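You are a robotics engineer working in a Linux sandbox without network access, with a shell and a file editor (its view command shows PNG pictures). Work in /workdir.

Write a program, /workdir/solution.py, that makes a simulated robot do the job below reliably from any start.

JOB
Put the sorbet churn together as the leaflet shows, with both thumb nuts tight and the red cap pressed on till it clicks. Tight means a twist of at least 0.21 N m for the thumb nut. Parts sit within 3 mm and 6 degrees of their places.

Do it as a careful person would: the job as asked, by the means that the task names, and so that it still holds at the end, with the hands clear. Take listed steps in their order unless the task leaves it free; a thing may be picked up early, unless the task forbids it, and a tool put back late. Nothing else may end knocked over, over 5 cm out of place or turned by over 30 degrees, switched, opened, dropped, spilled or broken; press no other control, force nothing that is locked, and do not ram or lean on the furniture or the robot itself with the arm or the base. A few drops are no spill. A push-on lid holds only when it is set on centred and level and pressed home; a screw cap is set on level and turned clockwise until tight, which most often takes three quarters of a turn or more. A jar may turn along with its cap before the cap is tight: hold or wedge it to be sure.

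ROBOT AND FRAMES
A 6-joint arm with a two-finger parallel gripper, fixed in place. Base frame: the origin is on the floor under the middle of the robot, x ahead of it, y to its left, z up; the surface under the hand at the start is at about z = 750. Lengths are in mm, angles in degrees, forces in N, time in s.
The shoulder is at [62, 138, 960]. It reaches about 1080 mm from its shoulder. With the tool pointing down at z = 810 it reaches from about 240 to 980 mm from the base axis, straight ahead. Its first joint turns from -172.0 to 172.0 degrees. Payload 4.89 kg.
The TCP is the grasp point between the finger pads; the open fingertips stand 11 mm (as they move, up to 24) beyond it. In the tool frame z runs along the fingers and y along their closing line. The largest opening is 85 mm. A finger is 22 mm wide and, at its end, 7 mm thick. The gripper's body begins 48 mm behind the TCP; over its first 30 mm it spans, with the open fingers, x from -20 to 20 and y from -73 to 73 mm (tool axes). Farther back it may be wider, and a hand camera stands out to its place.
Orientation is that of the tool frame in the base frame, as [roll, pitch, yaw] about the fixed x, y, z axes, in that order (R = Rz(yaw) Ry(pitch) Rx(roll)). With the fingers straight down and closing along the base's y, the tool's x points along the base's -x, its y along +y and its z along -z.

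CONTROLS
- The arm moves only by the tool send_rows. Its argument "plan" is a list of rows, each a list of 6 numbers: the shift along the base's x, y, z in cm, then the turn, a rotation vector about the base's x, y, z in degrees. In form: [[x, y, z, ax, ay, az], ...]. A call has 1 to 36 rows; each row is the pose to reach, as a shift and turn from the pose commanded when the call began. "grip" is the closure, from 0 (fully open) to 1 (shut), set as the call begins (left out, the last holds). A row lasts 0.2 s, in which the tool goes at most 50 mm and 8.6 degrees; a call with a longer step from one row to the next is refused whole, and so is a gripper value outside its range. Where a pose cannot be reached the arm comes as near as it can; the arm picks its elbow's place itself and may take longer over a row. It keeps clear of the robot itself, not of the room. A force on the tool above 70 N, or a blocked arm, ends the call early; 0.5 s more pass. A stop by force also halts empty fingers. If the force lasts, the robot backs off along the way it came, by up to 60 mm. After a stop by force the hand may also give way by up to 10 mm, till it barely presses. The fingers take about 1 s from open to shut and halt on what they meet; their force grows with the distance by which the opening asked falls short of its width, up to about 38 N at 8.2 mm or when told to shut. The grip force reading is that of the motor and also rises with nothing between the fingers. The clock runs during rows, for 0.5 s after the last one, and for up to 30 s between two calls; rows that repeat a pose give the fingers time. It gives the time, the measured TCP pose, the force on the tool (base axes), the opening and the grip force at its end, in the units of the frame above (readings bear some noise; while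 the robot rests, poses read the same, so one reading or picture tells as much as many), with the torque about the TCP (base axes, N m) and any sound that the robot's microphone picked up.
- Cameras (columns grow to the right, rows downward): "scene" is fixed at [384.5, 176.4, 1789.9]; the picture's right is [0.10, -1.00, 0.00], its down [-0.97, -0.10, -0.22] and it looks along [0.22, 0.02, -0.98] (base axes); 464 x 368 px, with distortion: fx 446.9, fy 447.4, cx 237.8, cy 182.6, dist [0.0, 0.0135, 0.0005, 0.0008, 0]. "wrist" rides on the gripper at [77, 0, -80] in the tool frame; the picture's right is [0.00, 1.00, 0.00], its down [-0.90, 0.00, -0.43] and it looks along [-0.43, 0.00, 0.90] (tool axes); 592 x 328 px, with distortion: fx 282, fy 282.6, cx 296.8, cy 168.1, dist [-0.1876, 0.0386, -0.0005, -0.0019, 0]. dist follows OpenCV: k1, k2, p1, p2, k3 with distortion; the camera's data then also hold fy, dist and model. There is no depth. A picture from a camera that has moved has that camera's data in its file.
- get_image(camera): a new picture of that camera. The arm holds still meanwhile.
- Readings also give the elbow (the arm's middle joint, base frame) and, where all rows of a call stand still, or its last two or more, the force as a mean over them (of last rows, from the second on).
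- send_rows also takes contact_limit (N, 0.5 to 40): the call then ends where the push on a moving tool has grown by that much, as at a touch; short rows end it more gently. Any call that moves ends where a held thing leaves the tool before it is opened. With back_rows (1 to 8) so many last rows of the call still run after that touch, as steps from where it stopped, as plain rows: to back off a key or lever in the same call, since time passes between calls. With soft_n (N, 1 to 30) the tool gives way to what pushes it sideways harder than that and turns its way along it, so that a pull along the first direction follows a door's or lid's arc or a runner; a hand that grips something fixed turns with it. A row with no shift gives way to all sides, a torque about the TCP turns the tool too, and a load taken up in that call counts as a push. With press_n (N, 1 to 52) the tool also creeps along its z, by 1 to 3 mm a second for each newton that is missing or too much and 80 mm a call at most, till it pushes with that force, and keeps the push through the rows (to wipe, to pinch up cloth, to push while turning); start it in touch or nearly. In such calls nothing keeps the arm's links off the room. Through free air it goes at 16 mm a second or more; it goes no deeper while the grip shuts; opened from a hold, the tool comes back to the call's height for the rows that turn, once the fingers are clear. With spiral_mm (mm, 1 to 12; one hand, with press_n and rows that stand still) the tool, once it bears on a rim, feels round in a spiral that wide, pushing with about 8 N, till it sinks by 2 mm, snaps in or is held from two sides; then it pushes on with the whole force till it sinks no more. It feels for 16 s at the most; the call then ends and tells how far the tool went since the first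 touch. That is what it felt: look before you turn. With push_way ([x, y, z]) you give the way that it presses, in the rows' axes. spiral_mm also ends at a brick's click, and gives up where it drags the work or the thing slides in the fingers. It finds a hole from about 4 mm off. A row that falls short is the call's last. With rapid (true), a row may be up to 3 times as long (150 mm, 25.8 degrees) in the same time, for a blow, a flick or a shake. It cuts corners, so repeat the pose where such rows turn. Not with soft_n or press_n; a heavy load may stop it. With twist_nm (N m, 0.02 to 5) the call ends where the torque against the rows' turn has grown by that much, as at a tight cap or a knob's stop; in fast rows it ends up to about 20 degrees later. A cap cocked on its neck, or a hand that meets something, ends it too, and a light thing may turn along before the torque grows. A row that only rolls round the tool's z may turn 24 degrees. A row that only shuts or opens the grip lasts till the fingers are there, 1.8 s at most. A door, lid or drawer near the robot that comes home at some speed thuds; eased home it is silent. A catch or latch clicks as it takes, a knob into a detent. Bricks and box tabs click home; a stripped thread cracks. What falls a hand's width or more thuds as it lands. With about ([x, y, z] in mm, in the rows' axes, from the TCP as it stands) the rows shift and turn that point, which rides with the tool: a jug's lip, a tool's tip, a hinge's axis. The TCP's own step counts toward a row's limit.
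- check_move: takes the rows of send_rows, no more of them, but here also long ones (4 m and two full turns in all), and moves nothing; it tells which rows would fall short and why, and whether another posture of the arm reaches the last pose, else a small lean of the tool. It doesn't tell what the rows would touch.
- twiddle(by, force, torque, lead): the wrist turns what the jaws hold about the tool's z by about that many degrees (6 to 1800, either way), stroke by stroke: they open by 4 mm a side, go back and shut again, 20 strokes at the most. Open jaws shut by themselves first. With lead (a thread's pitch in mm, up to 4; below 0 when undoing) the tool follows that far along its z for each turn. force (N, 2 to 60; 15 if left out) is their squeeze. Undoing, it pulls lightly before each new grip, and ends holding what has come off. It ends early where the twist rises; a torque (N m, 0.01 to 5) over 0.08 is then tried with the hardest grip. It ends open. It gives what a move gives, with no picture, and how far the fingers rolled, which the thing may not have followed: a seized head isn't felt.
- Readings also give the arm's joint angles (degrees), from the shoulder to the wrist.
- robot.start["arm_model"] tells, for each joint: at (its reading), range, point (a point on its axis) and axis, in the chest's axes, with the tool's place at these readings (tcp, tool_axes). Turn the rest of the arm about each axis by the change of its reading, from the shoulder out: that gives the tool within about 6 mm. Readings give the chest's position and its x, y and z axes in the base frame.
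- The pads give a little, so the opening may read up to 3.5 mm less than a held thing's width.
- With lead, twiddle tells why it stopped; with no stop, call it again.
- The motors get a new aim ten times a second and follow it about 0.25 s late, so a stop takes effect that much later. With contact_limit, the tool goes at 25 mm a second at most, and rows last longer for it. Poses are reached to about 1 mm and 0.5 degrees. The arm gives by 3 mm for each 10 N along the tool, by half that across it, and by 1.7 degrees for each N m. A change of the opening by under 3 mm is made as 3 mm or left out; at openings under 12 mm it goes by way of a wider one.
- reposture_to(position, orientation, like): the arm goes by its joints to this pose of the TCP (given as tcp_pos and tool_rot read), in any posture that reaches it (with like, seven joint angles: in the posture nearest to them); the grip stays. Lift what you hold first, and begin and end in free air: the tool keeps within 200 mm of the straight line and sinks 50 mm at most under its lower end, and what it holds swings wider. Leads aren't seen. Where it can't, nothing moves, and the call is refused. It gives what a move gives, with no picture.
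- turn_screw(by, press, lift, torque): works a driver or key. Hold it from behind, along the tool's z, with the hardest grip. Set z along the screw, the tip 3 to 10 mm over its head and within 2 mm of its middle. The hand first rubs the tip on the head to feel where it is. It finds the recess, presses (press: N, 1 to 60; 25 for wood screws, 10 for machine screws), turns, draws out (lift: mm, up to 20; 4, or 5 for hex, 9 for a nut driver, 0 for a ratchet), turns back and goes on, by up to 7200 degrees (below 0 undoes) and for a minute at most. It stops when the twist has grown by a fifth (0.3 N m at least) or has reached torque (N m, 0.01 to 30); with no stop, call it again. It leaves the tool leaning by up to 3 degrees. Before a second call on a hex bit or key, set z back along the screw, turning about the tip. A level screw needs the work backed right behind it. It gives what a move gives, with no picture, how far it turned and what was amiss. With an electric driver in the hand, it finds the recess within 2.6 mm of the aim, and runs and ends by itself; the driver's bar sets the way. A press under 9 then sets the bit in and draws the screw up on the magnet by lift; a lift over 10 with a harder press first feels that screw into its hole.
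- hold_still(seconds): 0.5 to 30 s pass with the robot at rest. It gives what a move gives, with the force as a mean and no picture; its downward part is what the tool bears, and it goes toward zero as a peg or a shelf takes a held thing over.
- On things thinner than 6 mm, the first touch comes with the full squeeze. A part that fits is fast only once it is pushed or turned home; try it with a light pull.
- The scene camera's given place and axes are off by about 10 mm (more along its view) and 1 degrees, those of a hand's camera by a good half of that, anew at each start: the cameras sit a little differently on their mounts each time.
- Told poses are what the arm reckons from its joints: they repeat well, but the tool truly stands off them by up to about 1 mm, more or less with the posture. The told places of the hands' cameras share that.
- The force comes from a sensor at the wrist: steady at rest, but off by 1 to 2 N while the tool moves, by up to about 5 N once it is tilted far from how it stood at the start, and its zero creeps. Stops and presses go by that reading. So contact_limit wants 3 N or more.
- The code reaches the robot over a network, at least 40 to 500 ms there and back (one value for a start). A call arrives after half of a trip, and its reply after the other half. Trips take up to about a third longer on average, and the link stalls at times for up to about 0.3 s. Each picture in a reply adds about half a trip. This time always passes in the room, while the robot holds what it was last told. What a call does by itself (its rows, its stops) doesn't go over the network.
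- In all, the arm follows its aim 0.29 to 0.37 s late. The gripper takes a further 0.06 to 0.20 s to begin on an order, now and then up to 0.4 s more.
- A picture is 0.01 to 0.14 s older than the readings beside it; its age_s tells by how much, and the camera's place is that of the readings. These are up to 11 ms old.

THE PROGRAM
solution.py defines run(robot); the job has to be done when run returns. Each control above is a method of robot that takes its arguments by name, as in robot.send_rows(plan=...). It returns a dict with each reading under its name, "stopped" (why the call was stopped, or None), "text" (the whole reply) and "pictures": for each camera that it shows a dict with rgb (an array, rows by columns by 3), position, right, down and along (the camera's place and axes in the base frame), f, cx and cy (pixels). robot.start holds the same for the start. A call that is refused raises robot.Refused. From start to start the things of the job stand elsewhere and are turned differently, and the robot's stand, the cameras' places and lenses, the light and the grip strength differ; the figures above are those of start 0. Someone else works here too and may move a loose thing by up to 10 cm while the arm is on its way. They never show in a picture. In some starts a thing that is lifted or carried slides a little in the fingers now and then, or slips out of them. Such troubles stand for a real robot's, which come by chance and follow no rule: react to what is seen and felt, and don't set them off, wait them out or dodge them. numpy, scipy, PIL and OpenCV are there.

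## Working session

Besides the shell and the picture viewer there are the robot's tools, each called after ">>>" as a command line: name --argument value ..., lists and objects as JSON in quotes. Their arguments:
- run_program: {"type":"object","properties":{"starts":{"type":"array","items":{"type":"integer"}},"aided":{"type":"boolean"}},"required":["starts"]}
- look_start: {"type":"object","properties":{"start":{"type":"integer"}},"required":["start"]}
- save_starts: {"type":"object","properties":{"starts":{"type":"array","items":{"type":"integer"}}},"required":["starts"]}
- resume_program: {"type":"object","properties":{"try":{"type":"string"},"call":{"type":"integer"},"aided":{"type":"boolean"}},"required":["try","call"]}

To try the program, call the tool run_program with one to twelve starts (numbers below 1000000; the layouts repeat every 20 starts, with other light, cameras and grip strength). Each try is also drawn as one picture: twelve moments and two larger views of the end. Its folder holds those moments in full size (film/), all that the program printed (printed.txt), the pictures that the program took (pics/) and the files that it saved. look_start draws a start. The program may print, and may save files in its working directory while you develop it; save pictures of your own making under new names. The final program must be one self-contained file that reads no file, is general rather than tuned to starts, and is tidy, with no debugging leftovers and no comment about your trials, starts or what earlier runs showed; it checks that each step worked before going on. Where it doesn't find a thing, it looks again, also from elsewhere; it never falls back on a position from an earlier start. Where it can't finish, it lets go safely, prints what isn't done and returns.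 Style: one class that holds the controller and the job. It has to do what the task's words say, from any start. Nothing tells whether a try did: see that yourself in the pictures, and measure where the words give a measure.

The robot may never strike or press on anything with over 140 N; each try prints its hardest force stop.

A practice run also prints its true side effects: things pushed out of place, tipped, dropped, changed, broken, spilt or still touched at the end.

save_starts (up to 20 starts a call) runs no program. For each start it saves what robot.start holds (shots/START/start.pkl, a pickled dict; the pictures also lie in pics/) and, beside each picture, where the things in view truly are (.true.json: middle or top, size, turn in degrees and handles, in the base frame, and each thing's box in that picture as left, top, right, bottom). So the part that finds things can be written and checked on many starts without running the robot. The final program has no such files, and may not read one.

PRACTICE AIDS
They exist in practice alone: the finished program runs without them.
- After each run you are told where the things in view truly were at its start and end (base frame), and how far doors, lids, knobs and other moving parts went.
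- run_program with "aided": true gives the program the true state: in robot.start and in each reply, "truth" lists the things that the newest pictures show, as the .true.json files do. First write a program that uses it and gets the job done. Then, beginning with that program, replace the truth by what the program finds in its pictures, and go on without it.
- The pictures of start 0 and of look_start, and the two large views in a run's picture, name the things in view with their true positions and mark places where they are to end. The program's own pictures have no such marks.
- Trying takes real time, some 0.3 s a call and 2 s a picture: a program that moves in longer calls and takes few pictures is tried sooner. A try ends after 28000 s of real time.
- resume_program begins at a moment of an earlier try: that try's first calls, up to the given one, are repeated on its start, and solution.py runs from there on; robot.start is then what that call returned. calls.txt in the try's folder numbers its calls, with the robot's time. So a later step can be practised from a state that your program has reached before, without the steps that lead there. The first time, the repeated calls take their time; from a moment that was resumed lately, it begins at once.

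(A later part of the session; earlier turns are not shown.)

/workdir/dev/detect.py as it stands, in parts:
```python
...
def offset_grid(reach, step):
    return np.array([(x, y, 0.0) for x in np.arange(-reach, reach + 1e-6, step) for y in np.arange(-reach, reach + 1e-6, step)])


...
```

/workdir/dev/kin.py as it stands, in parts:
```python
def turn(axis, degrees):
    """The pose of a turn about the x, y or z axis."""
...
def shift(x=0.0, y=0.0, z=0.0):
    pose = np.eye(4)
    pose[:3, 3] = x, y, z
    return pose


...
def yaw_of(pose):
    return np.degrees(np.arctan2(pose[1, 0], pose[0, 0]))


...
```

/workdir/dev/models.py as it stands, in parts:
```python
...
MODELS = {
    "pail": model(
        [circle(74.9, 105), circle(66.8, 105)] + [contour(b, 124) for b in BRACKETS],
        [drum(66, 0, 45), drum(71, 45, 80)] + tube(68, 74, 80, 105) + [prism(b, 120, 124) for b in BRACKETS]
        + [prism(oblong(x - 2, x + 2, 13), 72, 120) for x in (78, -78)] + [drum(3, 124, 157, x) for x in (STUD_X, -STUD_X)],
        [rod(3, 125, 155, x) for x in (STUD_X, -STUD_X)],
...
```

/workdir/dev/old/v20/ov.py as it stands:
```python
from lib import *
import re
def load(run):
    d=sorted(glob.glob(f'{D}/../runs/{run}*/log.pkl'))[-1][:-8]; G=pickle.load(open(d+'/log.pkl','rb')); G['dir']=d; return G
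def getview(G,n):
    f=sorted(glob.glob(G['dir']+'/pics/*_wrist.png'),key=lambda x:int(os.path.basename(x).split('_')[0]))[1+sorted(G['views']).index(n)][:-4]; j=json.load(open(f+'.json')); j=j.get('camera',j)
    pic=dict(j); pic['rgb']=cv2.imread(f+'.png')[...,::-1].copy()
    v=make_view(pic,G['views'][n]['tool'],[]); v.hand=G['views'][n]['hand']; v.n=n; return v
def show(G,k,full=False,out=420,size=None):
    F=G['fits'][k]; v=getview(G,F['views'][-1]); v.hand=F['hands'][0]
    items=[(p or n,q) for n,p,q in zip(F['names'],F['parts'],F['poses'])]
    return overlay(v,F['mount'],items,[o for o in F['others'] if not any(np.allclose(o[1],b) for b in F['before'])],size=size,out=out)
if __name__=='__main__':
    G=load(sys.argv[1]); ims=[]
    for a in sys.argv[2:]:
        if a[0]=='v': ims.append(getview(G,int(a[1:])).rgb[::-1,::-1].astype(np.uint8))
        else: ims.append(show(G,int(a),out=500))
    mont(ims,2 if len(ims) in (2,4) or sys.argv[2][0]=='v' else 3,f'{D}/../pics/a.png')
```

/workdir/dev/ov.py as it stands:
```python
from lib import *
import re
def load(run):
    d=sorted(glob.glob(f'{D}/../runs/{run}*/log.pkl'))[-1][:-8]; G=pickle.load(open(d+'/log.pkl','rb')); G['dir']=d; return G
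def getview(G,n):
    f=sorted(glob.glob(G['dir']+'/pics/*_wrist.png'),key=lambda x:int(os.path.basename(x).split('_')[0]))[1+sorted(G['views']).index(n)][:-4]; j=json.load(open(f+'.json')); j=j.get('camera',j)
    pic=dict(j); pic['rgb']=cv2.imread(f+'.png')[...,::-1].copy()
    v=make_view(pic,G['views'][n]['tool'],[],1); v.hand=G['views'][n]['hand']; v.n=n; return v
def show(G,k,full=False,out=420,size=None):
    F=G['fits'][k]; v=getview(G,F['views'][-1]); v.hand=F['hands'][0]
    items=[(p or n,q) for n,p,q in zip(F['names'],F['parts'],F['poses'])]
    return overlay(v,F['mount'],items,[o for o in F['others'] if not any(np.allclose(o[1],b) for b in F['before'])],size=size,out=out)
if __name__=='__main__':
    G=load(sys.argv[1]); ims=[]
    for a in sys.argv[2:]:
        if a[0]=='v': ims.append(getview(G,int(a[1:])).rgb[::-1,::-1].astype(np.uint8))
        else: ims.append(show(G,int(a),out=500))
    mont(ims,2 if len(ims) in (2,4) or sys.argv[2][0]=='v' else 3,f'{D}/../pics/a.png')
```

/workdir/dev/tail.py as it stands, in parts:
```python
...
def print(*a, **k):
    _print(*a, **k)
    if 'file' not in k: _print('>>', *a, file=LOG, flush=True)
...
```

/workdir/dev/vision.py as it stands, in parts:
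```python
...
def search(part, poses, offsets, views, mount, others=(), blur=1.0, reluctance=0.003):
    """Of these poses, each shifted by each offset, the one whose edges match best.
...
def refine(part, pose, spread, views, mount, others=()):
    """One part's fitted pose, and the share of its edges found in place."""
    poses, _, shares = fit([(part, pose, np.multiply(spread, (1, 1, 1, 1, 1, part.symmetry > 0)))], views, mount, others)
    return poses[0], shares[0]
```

View /workdir/pics/a.png

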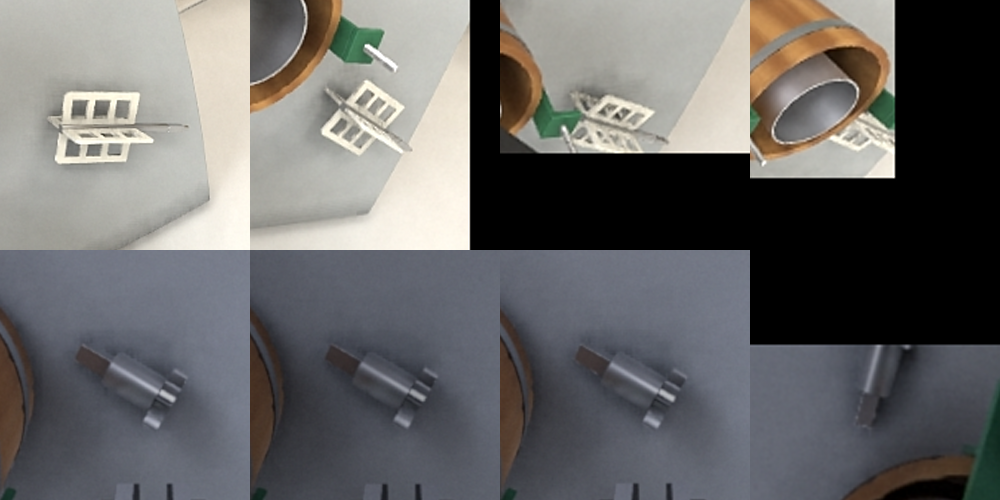

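```bash
cd /workdir/dev && for f in ../runs/0[123]*/log.txt; do grep -B1 'slipped' $f | grep '^#' | grep -v 'left the tool' | sed -E "s/ t[0-9.]+//; s/ r=.* w=/ w=/; s/ joints allow[^|]*//; s|^|${f:8:11} |" | cut -c1-120; done; cat ../runs/0[123]*/log.txt | grep -c slipped; ./lg 031_start85 '^#316' '^#340' 120 | grep '^#' | sed -E 's/ r=.* F=/ F=/; s/ T=[^ ]*//' | head -4
cat > t33.py <<'EOF'
from ov import *
G=load('031_start88'); F=G['fits'][-1]; mount=F['mount']; others=[o for o in F['others'] if o[0]!='small gear']
views=[getview(G,n) for n in sorted(G['views'])[-27:]]
part=MODELS['small gear']; best=[]
for yaw,roll in product(range(-110,-20,8),(0,30,60)):
    p=shift(734,472,761.8)@turn('z',yaw)@turn('y',103)@turn('z',roll)@shift(z=-27.85)
    p=search(part,[p],offset_grid(2,1),views[:9],mount,others)
    q,s=refine(part,p,(2,2,2,4,4,6),views[:9],mount,others); best.append((s,roll,q))
for s,roll,q in sorted(best,key=lambda b:-b[0])[:4]:
    q,s=refine(part,q,(2,2,2,4,4,6),views,mount,others); ax=q[:3,2]; yaw=np.degrees(np.arctan2(ax[1],ax[0])); tilt=np.degrees(np.arccos(ax[2]))
    print(round(s,2),q[:3,3].round(1),'yaw',yaw.round(1),'tilt',tilt.round(1),'roll',yaw_of(inv(turn('z',yaw)@turn('y',tilt))@q).round(1))
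EOF
python3 t33.py
```

```text
031_start85 #316 6r[0.0,0.0,20.0,0.0,0.0,0.0]  p=658.2,148.5,810.5 w=12.8
37
#316 6r[0,0,20.0]  p=658.2,148.5,810.5 F=-1.7,-0.5,9.9 w=12.8
#317 20r[-247.5,-200.2,235.9,0.1,0.1,117.7]  p=410.3,-51.5,1045.2 F=0.1,-0.5,-1.3 
#318 4r[59.4,-8.7,0]  p=469.9,-59.8,1044.6 F=-0.7,-0.8,-1.5 w=10.0
#320 12r[10.0,310.0,0]  p=479.3,250.0,1044.9 F=-0.5,-1.1,-1.6 w=10.0
0.44 [731.3 499.4 768. ] yaw -82.9 tilt 104.3 roll -3.1
0.43 [731.1 499.3 768.2] yaw -82.5 tilt 104.5 roll -0.4
0.43 [731.2 499.2 767.8] yaw -82.1 tilt 104.0 roll 17.7
0.44 [731.9 499.4 767.7] yaw -84.5 tilt 104.0 roll 77.9
```

```bash
cd /workdir/dev; ls; wc -l head.py kin.py models.py vision.py detect.py plan.py job.py; cat build.sh; cat head.py
```

```text
arm2.py
base.py
build.sh
bundle.py
colours.pkl
detect.py
ed.py
head.py
job.py
k.py
kin.py
lg
lib.py
m12.npy
m7.npy
mkres.py
models.py
mont.py
old
ov.py
plan.py
t1.py
t10.py
t11.py
t12.py
t13.py
t14.py
t15.py
t16.py
t17.py
t18.py
t19.py
t2.py
t20.py
t21.py
t22.py
t23.py
t24.py
t25.py
t26.py
t27.py
t28.py
t29.py
t3.py
t30.py
t31.py
t32.py
t33.py
t4.py
t5.py
t6.py
t7.py
t8.py
t9.py
tail.py
tri.py
vision.py
x1.py
x2.py
x3.py
x4.py
x5.py
x6.py
x7.py
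   12 head.py
   79 kin.py
  199 models.py
  171 vision.py
  208 detect.py
  112 plan.py
  650 job.py
 1431 total
#!/bin/bash
cd /workdir/dev
{ cat head.py; for f in kin models vision detect plan job; do echo; echo; cat $f.py; done; [ "$1" = final ] || { cat tail.py; [ -n "$1" ] && cat $1; }; } > ../solution.py
python3 -m py_compile ../solution.py && wc -l ../solution.py
from contextlib import suppress
from functools import lru_cache, partial
from itertools import islice, product
from types import SimpleNamespace

import cv2
import numpy as np
from numpy.linalg import inv
from scipy.optimize import least_squares
from scipy.signal import fftconvolve
from scipy.spatial import Delaunay
from scipy.spatial.transform import Rotation
```

```bash
cd /workdir/dev; cat job.py
```

```text
TILTS = (0, 15, -15, 25, -25, 30, -30, 35, -35, 40, -40, 45, -45)


def handling(width, floor, seat=0, entry=15, aside=None, yaws=range(0, 360, 15), spots=(0,), tilts=(0, 15, -15), short=0,
             wiggle=0, mistaken=()):
    """How a part is handled.

    It is gripped where it is width wide, with no finger lower than floor, best at the first of the spots
    along its x, and with the tool at one of the yaws and tilts. In the churn its foot comes to the height
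    seat; it first meets something at the height entry, and stays short of its seat until it is fastened.
    With the hand shifted by aside, the camera sees past it. wiggle is how far it is turned when feeling for
    its place; mistaken lists turns that look much the same.
    """
    return SimpleNamespace(width=width, floor=floor, seat=seat, entry=entry, aside=aside, yaws=yaws, spots=spots, tilts=tilts,
                           short=short, wiggle=wiggle, mistaken=mistaken, opening=min(width + 14, 85))


HANDLING = {
    "canister": handling(80, 80, 14, 160, (-55, 0), tilts=TILTS),
    "dasher": handling(10, 103, 17.5, 160, (-55, 0), tilts=TILTS),
    "lid": handling(25.5, 11.5, 107, 169, (-55, 0)),
    "bridge": handling(36, 4, 125, 169, (-50, 38), (0, 180), (0, -40, -60, 70, -80, 85), (0,), wiggle=0.5, mistaken=(180,)),
    "nut": handling(28, 4, 141, 157, (-35, 0), range(15, 360, 30), tilts=(0,), short=6),
    "large gear": handling(23.6, 9.5, 141, 169, (-45, 0), np.arange(11.25, 360, 22.5), wiggle=5, mistaken=range(15, 90, 15)),
    "cap": handling(17.7, 2.5, 161, 169, (-30, 0), short=1),
    "small gear": handling(18.5, 14, 141, 171, (-35, 0), np.arange(22.5, 360, 45), wiggle=7, mistaken=(30, 60)),
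    "crank": handling(24.8, 2, 178, 197, (-35, 0), (0, 180, 25, -25, 155, -155), wiggle=4),
    "fallen canister": handling(80, 26.6, yaws=(0, 180), spots=(32, 0), tilts=(45, -45)),
    "fallen dasher": handling(10, 13.3, yaws=(0, 180), spots=(45, 36), tilts=(45, -45)),
    "fallen bridge": handling(7, 24, spots=(0, -30, 25, -60, 65)),
}
SURVEY = [(470, -60, 0), (480, 250, 0), (440, 560, 10), (640, 520, 30), (760, 430, -30), (730, 330, 90), (700, 200, 0),
          (760, 150, -90), (700, -60, 0)]


class Trouble(Exception):
    """The job cannot go on."""


class Setback(Trouble):
    """A step did not work out, but may after a new look round."""


def upright(kind):
    return kind.removeprefix("fallen ")


def tool_pose(reading):
    pose = shift(*reading["tcp_pos"])
    pose[:3, :3] = Rotation.from_euler("xyz", reading["tool_rot"], degrees=True).as_matrix()
    return pose


def backed(tool, way):
    return tool @ shift(z=-way)


def grasp_pose(spec, spot, yaw, tilt):
    """The tool's pose in the frame of the part that it grips."""
    height = spec.floor + 8 * np.cos(np.radians(tilt)) + 11 * abs(np.sin(np.radians(tilt)))
    return backed(shift(spot, 0, height) @ turn("z", yaw) @ turn("y", tilt) @ DOWN, fingertip(spec.width) - 8)


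class Churn:
    def __init__(self, robot):
        self.robot, self.reading = robot, robot.start
        self.aim = tool_pose(robot.start)
        self.mount = self.told_mount = inv(self.aim) @ camera_pose(robot.start["pictures"]["wrist"])
        self.things, self.built, self.gains = [], [], np.ones(3)
        self.held = self.in_hand = self.work_area = None
        self.clicked = False

    # Moving

    @property
    def tool(self):
        return tool_pose(self.reading)

    @property
    def opening(self):
        return float(np.clip(round(self.reading["grip_width"]), 0, 85))

    def others(self, *left_out):
        """The things that stand about, as (kind, pose)."""
        return [(thing.kind, thing.pose) for thing in self.things if all(thing is not one for one in (self.held, *left_out))]

    def load(self):
        balls = hand_balls(self.opening)
        return np.vstack([balls, carried(self.in_hand, part_balls(self.held.kind))]) if self.held else balls

    def send(self, poses, **options):
        """Moves through the poses and tells whether it came to the end."""
        for first in range(0, len(poses), 20):
            chunk = poses[first:first + 20]
            rows = [(between(self.aim, pose) * (0.1, 0.1, 0.1, 1, 1, 1)).tolist() for pose in chunk]
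            self.reading = self.robot.send_rows(plan=rows, **options)
            self.aim = self.tool if self.reading["stopped"] else chunk[-1]
            self.clicked |= any(sound in self.reading.get("heard", "") for sound in ("snap", "click"))
            if self.held and self.reading["grip_width"] < HANDLING[self.held.kind].width - 5:
                lost, self.held = self.held, None
                raise Setback(f"the {lost.kind} has slipped out of the fingers")
            if self.reading["stopped"]:
                return False
        return True

    def glide(self, goal, step=20.0, **options):
        return self.send(straight(self.aim, goal, step) + [goal], **options)

    def meets(self, goal, force, step=1.2):
        """Shifts the tool toward the goal till something pushes back with that force, and tells whether anything did."""
        start, way = self.aim, goal[:3, 3] - self.aim[:3, 3]
        if self.glide(goal, step, contact_limit=force):
            return False
        self.aim = shift(*way * (between(start, self.tool)[:3] @ way) / (way @ way)) @ start
        return True

    def travel(self, goal):
        poses = route(self.aim, goal, self.load(), self.others())
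        if poses is None:
            raise Setback("there is no clear way")
        if not self.send(poses + [goal] * 2):
            raise Setback(f"the arm was stopped: {self.reading['stopped']}")

    def roomiest(self, stations):
        """The first of the poses with room to spare, or else the one with the most room."""
        return max(stations, key=lambda station: min(5, clearance(station, self.load(), self.others())))

    def set_opening(self, opening):
        self.send([self.aim] * 2, grip=float(np.clip(1 - opening / 85, 0, 1)))
        self.send([self.aim] * 2)

    def home_in(self, goal, within=0.25):
        """Goes to a nearby pose in free air. Each move ends a little off, so it comes again till it is close."""
        self.glide(goal, 10)
        for attempt in range(10):
            error = between(self.tool, goal)
            if np.linalg.norm(error[:2]) < within + 0.03 * attempt and np.abs(error[3:]).max() < 0.35:
                break
            aim = moved(self.aim, error / (attempt + 2))
            self.send([moved(aim, np.array([2.5 * np.cos(2.4 * attempt), 2.5 * np.sin(2.4 * attempt), 1, 0, 0, 0])), aim, aim])

    # Seeing

    def hand(self):
        """The solids of the fingers and of what they hold, in the tool frame."""
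        solids = MODELS[self.held.kind].solids if self.held else ()
        return fingers(self.opening) + [placed(solid, self.in_hand) for solid in solids]

    def look(self):
        picture = self.robot.get_image(camera="wrist")["pictures"]["wrist"]
        tool = camera_pose(picture) @ inv(self.told_mount)
        tool[:3, 3] = self.reading["tcp_pos"]
        return make_view(picture, tool, self.hand(), self.gains)

    def surveys(self):
        """Yields views of the whole table, then more and more of them, taken from other places."""
        views = []
        for dx, dy, dyaw in ((0, 0, 0), (-40, 70, 40), (-10, -70, -40)):
            for x, y, yaw in SURVEY:
                station = shift(x + dx, y + dy, TABLE_Z + 295) @ turn("z", yaw + dyaw) @ DOWN
                if clearance(station, self.load(), self.others()) > 15:
                    self.travel(station)
                    views.append(self.look())
            yield views

    def matches(self, part, views, others):
        """The likeliest poses of a part on the table, each with its edge and colour match."""
        matches = [settle_pose(part, pose, views, self.mount, others, 12.0, 6.0)
                   for pose in candidates(part, views, self.mount, others)]
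        return sorted((match for match in matches if match[2] > 0.3), key=lambda match: -match[1] * match[2])

    def close_views(self, part, pose):
        """A view from close over a part, if the hand can get there."""
        top = max(solid.corners[:, 2].max() for solid in part.solids)
        over = shift(*pose[:2, 3], TABLE_Z + top + 80) @ turn("z", np.degrees(np.arctan2(pose[1, 3], pose[0, 3])))
        for way, yaw in product((0, 60), (0, 60, -60, 120, -120)):
            station = over @ shift(-way) @ turn("z", yaw) @ DOWN
            if clearance(station, self.load(), self.others()) > 12:
                self.travel(station)
                return [self.look()]
        return []

    def find(self, part, views, others):
        """How well the best match for a part on the table fits, and its pose or None. Weak ones get a closer look."""
        matches = [match for match in self.matches(part, views, others) if match[1] > 0.2]
        if matches and matches[0][1] < 0.4:
            matches = [settle_pose(part, pose, self.close_views(part, pose) or views, self.mount, others, 14.0, 30.0)
                       for pose, _, _ in matches]
        return max(((share * colour, pose) for pose, share, colour in matches if share > 0.28 and colour > 0.3),
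                   key=lambda match: match[0], default=(0.0, None))

    def take_stock(self):
        """Finds all things, and on the way the colour of the light and how the camera sits on the hand."""
        for views in self.surveys():
            gains = white_balance(views, self.mount)
            self.gains *= gains
            for view in views:
                view.rgb *= gains
            pairs = feature_rays(views)
            self.mount = rough_mount(pairs, self.mount)
            items = [(MODELS[kind], pose, (3, 3, 0, 0, 0, 2)) for kind in ("pail", "bridge", "lid")
                     for pose, _, _ in self.matches(MODELS[kind], views, ())[:1]]
            for heights in ((-8, 0, 8), (0,)):
                fits = [fit(items, views, raised(self.mount, height), (), (4, 4, 4, 0.5, 0.5, 0.5)) for height in heights]
                poses, self.mount, _ = max(fits, key=lambda result: result[2].sum())
                items = [(part, pose, spread) for (part, _, spread), pose in zip(items, poses)]
            leaflet = find_leaflet(pairs, views, self.mount)
            self.things, missing = [] if leaflet is None else [SimpleNamespace(kind="leaflet", pose=leaflet)], []
            for kind in ("pail", "bridge", "lid", "large gear", "crank", "cap", "canister", "dasher", "nut", "nut", "small gear"):
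                _, pose = self.find(MODELS[kind], views, self.others())
                if pose is None:
                    missing.append(kind)
                else:
                    self.things.append(SimpleNamespace(kind=kind, pose=pose))
            if not missing:
                return
        raise Trouble(f"not to be seen: {', '.join(missing)}")

    def calibrate(self):
        """Fits the camera's mount to close views of a flat part from several sides."""
        for thing in self.named("large gear") + self.named("lid") + self.named("crank") + self.named("bridge"):
            x, y = thing.pose[:2, 3]
            stations = [shift(x, y, TABLE_Z + height) @ turn("z", np.degrees(np.arctan2(y, x)) + yaw) @ DOWN
                        for height, yaw in ((150, -120), (150, 0), (150, 100), (70, 100), (70, 0), (70, -120))]
            stations, views = [station for station in stations if clearance(station, self.load(), self.others()) > 12], []
            for station in stations if len(stations) >= 5 else ():
                self.travel(station)
                views.append(self.look())
                if not self.locate(thing, views[-1:]):
                    self.look_again(thing)
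                    break
            if len(views) >= 5 and self.locate(thing, views):
                for _ in range(2):
                    items = [(MODELS[thing.kind], thing.pose, (3, 3, 0, 0, 0, 2))]
                    (thing.pose,), self.mount, _ = fit(items, views, self.mount, self.others(), (2, 2, 2, 0.4, 0.4, 0.4))
                return

    def locate(self, thing, views, reach=5.0, swing=8.0, least_share=0.3):
        """Updates the pose of a thing that is about where it was, and tells whether it is."""
        part, others = MODELS[thing.kind], self.others(thing)
        pose, share, colour = settle_pose(part, thing.pose, views, self.mount, others, reach, swing)
        if share < least_share or colour < 0.2:
            return False
        if thing.kind == "fallen canister":
            pose = mouth_first(pose, views, self.mount, others)
        turned = [refine(part, pose @ turn("z", yaw), (1, 1, 0, 0, 0, 1), views, self.mount, others)
                  for yaw in HANDLING[thing.kind].mistaken]
        thing.pose = max([(pose, share)] + turned, key=lambda match: match[1])[0]
        return True

    def locate_churn(self, views, anywhere=False):
        """Updates the poses of the pail and all that is fitted to it, and tells whether they were found."""
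        pail, others = self.built[0].pose, self.others(*self.built)
        whole = combined([(MODELS[thing.kind], inv(pail) @ thing.pose) for thing in self.built])
        pose, share, _ = settle_pose(whole, pail, views, self.mount, others, 7.0, 6.0)
        if share < 0.3:
            pose = self.find(whole, views, others)[1] if anywhere else None
            if pose is None:
                return False
            pose = pose @ turn("z", 180 * (abs(wrap(yaw_of(pose) - yaw_of(pail))) > 90))
        for thing in self.built:
            thing.pose = pose @ inv(pail) @ thing.pose
        return True

    def locate_held(self, view, spread=(0.3, 0.1, 0.3, 0.1, 0.3, 0.3)):
        """Updates the pose of the part in the hand, and tells whether it has slid or turned between the pads."""
        views, held = [SimpleNamespace(**{**vars(view), "hand": fingers(self.opening)})], MODELS[self.held.kind]
        grasp = inv(self.in_hand)
        pinch = shift(*apply(grasp, (0, 0, fingertip(self.opening) - 8))) @ turn("z", yaw_of(grasp @ DOWN))
        part, start = combined([(held, inv(pinch))], held.symmetry), view.tool @ self.in_hand @ pinch
        pose, share = refine(part, start, spread, views, self.mount)
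        slides = np.array([(x, 0, z) for x in np.arange(-1.6, 1.7, 0.8) for z in np.arange(-24, 4.1, 0.8)]) @ start[:3, :3].T
        turns = [start @ turn(axis, angle) for axis, most in (("y", 30), ("z", 12))
                 for angle in sorted(np.arange(-most, most + 1, 1.5), key=abs)]
        slid = search(part, turns, slides, views, self.mount, (), 1.5)
        slid, slid_share = refine(part, slid, (0.4, 0.1, 1.5, 0.1, 1, 1), views, self.mount)
        has_slid = slid_share > share + 0.08 and np.linalg.norm(between(pose, slid)) > 1.2
        self.in_hand = inv(view.tool) @ (slid if has_slid else pose) @ inv(pinch)
        view.hand = self.hand()
        return has_slid

    def look_again(self, wanted):
< truncated lines 283-346 >
...ls, freely)
                if grasp is None:
                    return False
        if np.linalg.norm(between(self.aim, backed(thing.pose @ grasp, 45))) > 10:
            self.travel(backed(thing.pose @ grasp, 45))
        self.home_in(backed(thing.pose @ grasp, 45), 0.4)
        if self.meets(self.aim @ shift(z=45), 6, 3):
            self.glide(backed(self.aim, 40), 6)
            raise Setback(f"the fingers met something by the {thing.kind}")
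        self.set_opening(spec.width - 10)
        if abs(self.reading["grip_width"] - spec.width) > 3:
            self.let_go(spec.opening)
            raise Setback(f"the fingers missed the {thing.kind}")
        self.held, self.in_hand = thing, inv(self.tool) @ thing.pose
        self.in_hand[1, 3] = inv(grasp)[1, 3]
        self.locate_held(self.look(), (1, 0.3, 0, 0, 0, 3))
        self.glide(raised(self.aim, 20), 5)
        return True

    def let_go(self, opening):
        if self.held:
            pose = self.tool @ self.in_hand
            self.held.pose = shift(*pose[:3, 3]) @ turn("z", yaw_of(pose))
        self.set_opening(opening)
        self.held = None
        self.glide(backed(self.aim, 45), 6)

    def free_spots(self, thing, kind):
        """Yields places among the things' first ones where a part can rest and be gripped with ease, nearest first."""
        spec, others = HANDLING[kind], self.others(thing)
        balls, hand = part_balls(kind), hand_balls(spec.opening)
        grasp = grasp_pose(spec, spec.spots[0], spec.yaws[0], spec.tilts[0])
        grid = np.mgrid[450:850:25, -200:700:25].reshape(2, -1).T
        for x, y in sorted(grid, key=lambda spot: np.linalg.norm(spot - thing.pose[:2, 3])):
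            for yaw in sorted(range(-150, 181, 30), key=abs):
                spot = shift(x, y, TABLE_Z) @ turn("z", yaw_of(thing.pose) + yaw)
                if (self.work_area.find_simplex(apply(spot, balls[:, :3])[:, :2]).min() >= 0
                        and all(gap(carried(raised(spot, height), balls), others) > 16 for height in (0, 40, 80, 120))
                        and max(clearance(spot @ grasp @ turn("z", half), hand, others) for half in (0, 180)) > 12):
                    yield spot

    def set_down(self, spots):
        """Puts the held part on the table at the first of the spots that the hand has room for."""
        thing = self.held
        spot = next((spot for spot in spots if self.room_to_put(thing, spot, inv(self.in_hand)) > 3), None)
        if spot is None:
            raise Trouble(f"there is no room to put the {thing.kind} down")
        self.travel(raised(spot, 25) @ inv(self.in_hand))
        self.locate_held(self.look())
        self.glide(raised(spot, 12) @ inv(self.in_hand), 5)
        self.meets(raised(self.aim, -20), 4)
        self.let_go(HANDLING[thing.kind].opening)
        thing.pose[2, 3] = TABLE_Z

    def draw_out(self):
        """Lifts the held part clear of the churn."""
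        below = -self.height_over(shift(z=TABLE_Z + HANDLING[self.held.kind].entry + 15))
        if below > 0 and self.meets(raised(self.aim, below), 9, 3):
            raise Trouble(f"the {self.held.kind} is stuck")

    def put_back(self):
        self.draw_out()
        self.set_down(self.free_spots(self.held, self.held.kind))

    def fetch(self, thing, goals):
        """Picks a part up; if it cannot be gripped properly where it stands, it is moved to a better place first."""
        if not self.pick(thing, goals):
            spots = [spot for spot in islice(self.free_spots(thing, thing.kind), 80)
                     if self.first_fitting(thing, self.grasps(thing, spot), goals) is not None]
            if not self.pick(thing, spots, freely=True):
                raise Trouble(f"the {thing.kind} cannot be gripped where it stands")
            self.set_down(spots)
            if not self.pick(thing, goals):
                raise Setback(f"the {thing.kind} is hard to get at")

    def stand_up(self, thing):
        """Sets a part that has fallen over on its foot again."""
        kind = upright(thing.kind)
        if kind == "bridge":
            self.roll_back(thing)
            return
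        spots = list(islice(self.free_spots(thing, kind), 60))
        if not self.held:
            self.fetch(thing, [spot @ inv(RESTS[kind]) for spot in spots])
        thing.kind, self.in_hand = kind, self.in_hand @ RESTS[kind]
        self.set_down(spots)

    def roll_back(self, bridge):
        """Pushes the upper edge of the fallen bridge till it drops onto its feet."""
        spec = HANDLING[bridge.kind]
        strokes = [[bridge.pose @ shift(spot, y, spec.floor + fingertip(0) + up) @ turn("z", yaw) @ DOWN
                    for y, up in ((36, 40), (36, 0), (-4, 0), (-4, 40))] for spot, yaw in product(spec.spots, (90, -90))]
        stroke = next((stroke for stroke in strokes
                       if min(clearance(pose, hand_balls(0), self.others(bridge)) for pose in stroke) > 3), None)
        if stroke is None:
            raise Trouble("the fallen bridge cannot be got at")
        self.set_opening(0)
        self.travel(stroke[0])
        if not self.meets(stroke[1], 6, 3):
            self.meets(stroke[2], 6, 2)
        self.glide(raised(self.aim, 40), 6)
        self.set_opening(85)
        self.look_again(bridge)
        if bridge.kind != "bridge":
            raise Setback("the bridge still lies on its side")

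    # Fitting

    def seat_of(self, kind, guide, x):
        """Where a part belongs: at x along the guide, which is a part of the churn."""
        seat = guide.pose @ shift(x)
        seat[2, 3] = TABLE_Z + HANDLING[kind].seat
        if kind == "small gear":
            seat = seat @ turn("z", -2 * wrap(yaw_of(self.named("large gear")[0].pose) - yaw_of(seat), 15))
        return seat

    def fit_part(self, thing, guide, x=0.0):
        """Fits a part at x along the guide."""
        spec = HANDLING[thing.kind]
        yaws = range(0, 360, {"bridge": 180, "crank": 90}.get(thing.kind, MODELS[thing.kind].symmetry or 15))
        for attempt in range(8):
            try:
                if attempt:
                    self.look_again(thing)
                if thing.kind != upright(thing.kind):
                    self.stand_up(thing)
                if not self.held:
                    self.fetch(thing, [self.seat_of(thing.kind, guide, x) @ turn("z", yaw) for yaw in yaws])
                goal = self.bring(guide, x, yaws)
                self.insert(goal)
                break
            except Setback as setback:
                print(f"Trying again: {setback}.")
        else:
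            raise Trouble(f"the {thing.kind} could not be fitted")
        if thing.kind == "nut":
            self.screw(goal)
        if thing.kind in ("large gear", "small gear", "crank"):
            self.square_up()
        if thing.kind == "cap":
            self.press(8)
        self.let_go(spec.opening)
        thing.pose[2, 3] = goal[2, 3]
        self.built.append(thing)
        if thing.kind == "cap" and not self.clicked:
            self.press_with_fingertips(thing)
        self.check_seated(thing, goal)

    def bring(self, guide, x, yaws):
        """Carries the held part to just over its place, and returns that place."""
        thing, spec, grasp = self.held, HANDLING[self.held.kind], inv(self.in_hand)
        seat, above = self.seat_of(thing.kind, guide, x), spec.entry - spec.seat

        def merit(yaw):
            goal = seat @ turn("z", yaw)
            room = self.room_to_put(thing, goal, grasp)
            outward = thing.kind == "crank" and abs(wrap(yaw_of(goal) - yaw_of(self.named("bridge")[0].pose))) < 46
            return min(room, 8) + 8 * outward - abs(joints_for(goal @ grasp)[5]) / 100 if room > 0.5 else -np.inf

        yaw = max(yaws, key=merit)
        if merit(yaw) == -np.inf:
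            self.put_back()
            raise Setback(f"the {thing.kind} cannot be fitted with this grip")
        overs = [raised(seat, above + 20) @ turn("z", yaw + extra) @ grasp
                 for extra in ((90, -90, 60, -60) if thing.kind == "bridge" else (0, 45, -45, 90, -90, 135, -135))]
        stations = [shift(*over[:2, :2] @ spec.aside) @ over for over in overs]
        self.travel(self.roomiest(stations))
        views = [self.look()]
        self.locate_held(views[0])
        if not self.locate_churn(views):
            raise Setback("the pail is not where it was")
        guide.pose, _ = refine(MODELS[guide.kind], guide.pose, (0.7, 0.7, 0, 0, 0, 0.7), views, self.mount, self.others(guide))
        goal = self.seat_of(thing.kind, guide, x) @ turn("z", yaw)
        self.travel(raised(goal, above + 12) @ inv(self.in_hand))
        return goal

    def height_over(self, goal):
        return (self.tool @ self.in_hand)[2, 3] - goal[2, 3]

    def insert(self, goal):
        spec, self.clicked = HANDLING[self.held.kind], False
        for _ in range(3):
            self.locate_held(self.look())
            self.home_in(raised(goal, spec.entry - spec.seat + 3) @ inv(self.in_hand))
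            if self.feel_way_in(goal):
                return
            self.draw_out()
        kind = self.held.kind
        self.put_back()
        raise Setback(f"the {kind} does not go home")

    def feel_way_in(self, goal):
        """Lowers the held part, trying spots round about wherever it bears too early; tells whether it came to the goal."""
        spec, lowest, misses = HANDLING[self.held.kind], np.inf, 0
        while misses < 14:
            self.meets(raised(self.aim, -self.height_over(goal) - 4), 8 if misses else 4)
            if self.height_over(goal) < spec.short + 4 or self.clicked and self.held.kind == "cap":
                return True
            if self.locate_held(self.look()):
                return self.height_over(goal) < spec.short + 4
            height = self.height_over(goal)
            if height < lowest - 0.7:
                lowest, middle, misses = height, shift(*between(goal, self.tool @ self.in_hand)[:2]) @ goal, 0
            radius, bearing = 0.45 * np.sqrt(misses), 2.4 * misses
            six = np.array([radius * np.cos(bearing), radius * np.sin(bearing), height + 2.5, 0, 0, spec.wiggle * np.sin(1.9 * misses)])
            clear, beside = raised(self.aim, 2.5), moved(middle, six) @ inv(self.in_hand)
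            self.send([clear] * 2 + straight(clear, beside, 20) + [beside])
            misses += 1
        return False

    def square_up(self):
        """Turns the held part of the drive on its axle till it stands square to the pail."""
        off = wrap(yaw_of(self.tool @ self.in_hand) - yaw_of(self.built[0].pose), 90)
        if 1.5 < abs(off) < 20:
            self.glide(self.aim @ self.in_hand @ turn("z", -off) @ inv(self.in_hand), 6, twist_nm=0.15)

    def screw(self, goal):
        """Turns the held nut down till it is tight. Between the turns the hand is set straight over the stud."""
        x, y = (self.tool @ self.in_hand)[:2, 3]
        lowest, to_go = (goal @ inv(self.in_hand))[2, 3], self.height_over(goal)
        for torque in (0.3, 0.3, 0.3, 0.3, 0.3, 0.3, 0.27, 0.25):
            self.reading = self.robot.twiddle(by=720, force=20, torque=torque, lead=PITCH)
            self.aim = self.tool
            to_go -= PITCH * self.reading.get("fingers rolled", 0) / 360
            if "torque asked for" in (self.reading["stopped"] or "") and to_go < 2.5:
                return
            self.glide(shift(x, y, lowest + max(to_go - 1, 0)) @ turn("z", yaw_of(self.aim @ DOWN)) @ DOWN, 5)
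        self.let_go(HANDLING["nut"].opening)
        raise Trouble("a nut does not come tight")

    def press(self, steps):
        """Presses down step by step till something has clicked, and eases off."""
        rest = self.reading["ft_force"][2]
        for _ in range(steps):
            if self.clicked or self.reading["ft_force"][2] > rest + 35:
                break
            self.glide(raised(self.aim, -1.5), 0.8)
        self.glide(self.tool, 2)

    def press_with_fingertips(self, cap):
        over = shift(*cap.pose[:2, 3], cap.pose[2, 3] + fingertip(0) + 25) @ turn("z", yaw_of(self.aim @ DOWN)) @ DOWN
        self.set_opening(0)
        self.home_in(over, 0.5)
        self.meets(raised(self.aim, -16), 4)
        self.press(12)
        self.glide(raised(self.aim, 35), 6)
        if not self.clicked:
            raise Trouble("the cap does not click")

    def check_seated(self, thing, goal):
        """Makes sure that a part that was let go of sits at its place."""
        self.set_opening(85)
        for station in (self.aim, raised(self.aim, 30) @ turn("z", 60), raised(self.aim, 30) @ turn("z", -60)):
            if clearance(station, self.load(), self.others()) > 2:
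                self.travel(station)
                pose, share = refine(MODELS[thing.kind], thing.pose, (1, 1, 1, 0, 0, 2), [self.look()], self.mount, self.others(thing))
                if share > 0.25 and np.linalg.norm(between(goal, pose)[:3]) < 3.5:
                    thing.pose = shift(*pose[:2, 3], goal[2, 3]) @ turn("z", yaw_of(pose))
                    return
        raise Trouble(f"the {thing.kind} is not seen at its place")

    # The job

    def assemble(self):
        self.take_stock()
        self.built = self.named("pail")
        self.work_area = Delaunay(np.vstack([apply(pose, MODELS[kind].solids[0].corners)[:, :2] for kind, pose in self.others()]))
        self.calibrate()
        one = {thing.kind: thing for thing in self.things}
        self.fit_part(one["canister"], one["pail"])
        self.fit_part(one["dasher"], one["pail"])
        self.fit_part(one["lid"], one["dasher"])
        self.fit_part(one["bridge"], one["pail"])
        for nut, x in zip(self.named("nut"), (STUD_X, -STUD_X)):
            self.fit_part(nut, one["pail"], x)
        self.fit_part(one["large gear"], one["dasher"])
        self.fit_part(one["cap"], one["dasher"])
        self.fit_part(one["small gear"], one["bridge"], PIN_X)
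        self.fit_part(one["crank"], one["small gear"])

    def leave(self):
        """Puts down what is still in the hand and takes the hand away."""
        failures = (Trouble, self.robot.Refused)
        with suppress(*failures):
            if self.held:
                self.put_back()
        with suppress(*failures):
            if self.held:
                self.meets(raised(self.aim, -self.height_over(shift(z=TABLE_Z)) - 4), 4)
                self.let_go(HANDLING[self.held.kind].opening)
        with suppress(*failures):
            self.travel(tool_pose(self.robot.start))

    def run(self):
        try:
            self.assemble()
            print("The churn is put together.")
        except (Trouble, self.robot.Refused) as trouble:
            left = [thing.kind for thing in self.things if thing.kind in HANDLING and not self.is_built(thing)]
            print(f"Not done: {trouble}. Not fitted: {', '.join(left) or 'nothing else'}.")
        self.leave()


def run(robot):
    Churn(robot).run()
```

```bash
cd /workdir/dev; sed -n 280,350p job.py
```

```text
        return has_slid

    def look_again(self, wanted):
        """Surveys the table anew till the churn and the wanted thing are found, and notes what has been moved."""
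        for views in self.surveys():
            loose = [thing for thing in self.things if thing is not self.held and thing.kind in HANDLING and not self.is_built(thing)]
            astray = [thing for thing in loose if not self.locate(thing, views, 2.0, 2.0, 0.4)]
            found = self.locate_churn(views, anywhere=True)
            for thing in astray:
                kinds = [kind for kind in MODELS if upright(kind) == upright(thing.kind)]
                _, pose, kind = max(((*self.find(MODELS[kind], views, self.others(*astray)), kind) for kind in kinds),
                                    key=lambda match: match[0])
                if pose is not None:
                    thing.kind, thing.pose, astray = kind, pose, [other for other in astray if other is not thing]
                    self.locate(thing, views)
            if found and all(thing is not wanted for thing in astray):
                return
        raise Trouble(f"the {wanted.kind if found else 'pail'} is not to be seen")

    def named(self, kind):
        return [thing for thing in self.things if thing.kind == kind]

    def is_built(self, thing):
        return any(thing is one for one in self.built)

    # Picking up

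    def grasps(self, thing, pose, freely=False):
        """Yields the grasps that the hand has room for with a part at this pose, each with its cost."""
        spec, others = HANDLING[thing.kind], self.others(thing)
        hand = hand_balls(spec.opening)
        for tilt, spot, yaw in product(TILTS if freely else spec.tilts, spec.spots if freely else spec.spots[:1], spec.yaws):
            grasp = grasp_pose(spec, spot, yaw, tilt)
            tool = pose @ grasp
            if joints_for(tool) is not None:
                room = min(clearance(backed(tool, way), hand, others) for way in (0, 20, 40, 60))
                if room > (1 if freely else 3) and gap(carried(tool, hand), [(thing.kind, pose)]) > 0.5:
                    yield grasp, 0.4 * abs(tilt) - 0.1 * tilt + abs(joints_for(tool)[5]) / 100 + abs(spot) / 20 - min(room, 14)

    def first_fitting(self, thing, grasps, goals):
        """The first of the grasps that lets the part be put at one of the goals, or None."""
        return next((grasp for grasp, _ in grasps if any(self.room_to_put(thing, goal, grasp) > 1 for goal in goals)), None)

    def choose_grasp(self, thing, goals, freely=False):
        return self.first_fitting(thing, sorted(self.grasps(thing, thing.pose, freely), key=lambda option: option[1]), goals)

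    def room_to_put(self, thing, goal, grasp):
        """The hand's clearance while it brings a part down to the goal and lets go."""
        spec, tool = HANDLING[thing.kind], goal @ grasp
        return min(clearance(pose, hand_balls(spec.opening), self.others(thing))
                   for pose in (tool, backed(tool, 45), raised(tool, spec.entry - spec.seat + 15)))

    def pick(self, thing, goals, freely=False):
        """Picks a part up so that it can be put at one of the goals; tells whether there is such a grasp."""
        spec, views = HANDLING[thing.kind], []
        grasp = self.choose_grasp(thing, goals, freely)
        if grasp is None:
            return False
        self.set_opening(spec.opening)
        for ways in ((120, 90, 60), (45,)):
            self.travel(self.roomiest([backed(thing.pose @ grasp, way) for way in ways]))
            views.append(self.look())
            before = thing.pose
            if not (self.locate(thing, views[-1:]) and self.locate(thing, views)):
                raise Setback(f"the {thing.kind} is not where it was")
            if np.linalg.norm(between(before, thing.pose)[3:]) > 8:
                grasp = self.choose_grasp(thing, goals, freely)
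                if grasp is None:
                    return False
        if np.linalg.norm(between(self.aim, backed(thing.pose @ grasp, 45))) > 10:
            self.travel(backed(thing.pose @ grasp, 45))
```

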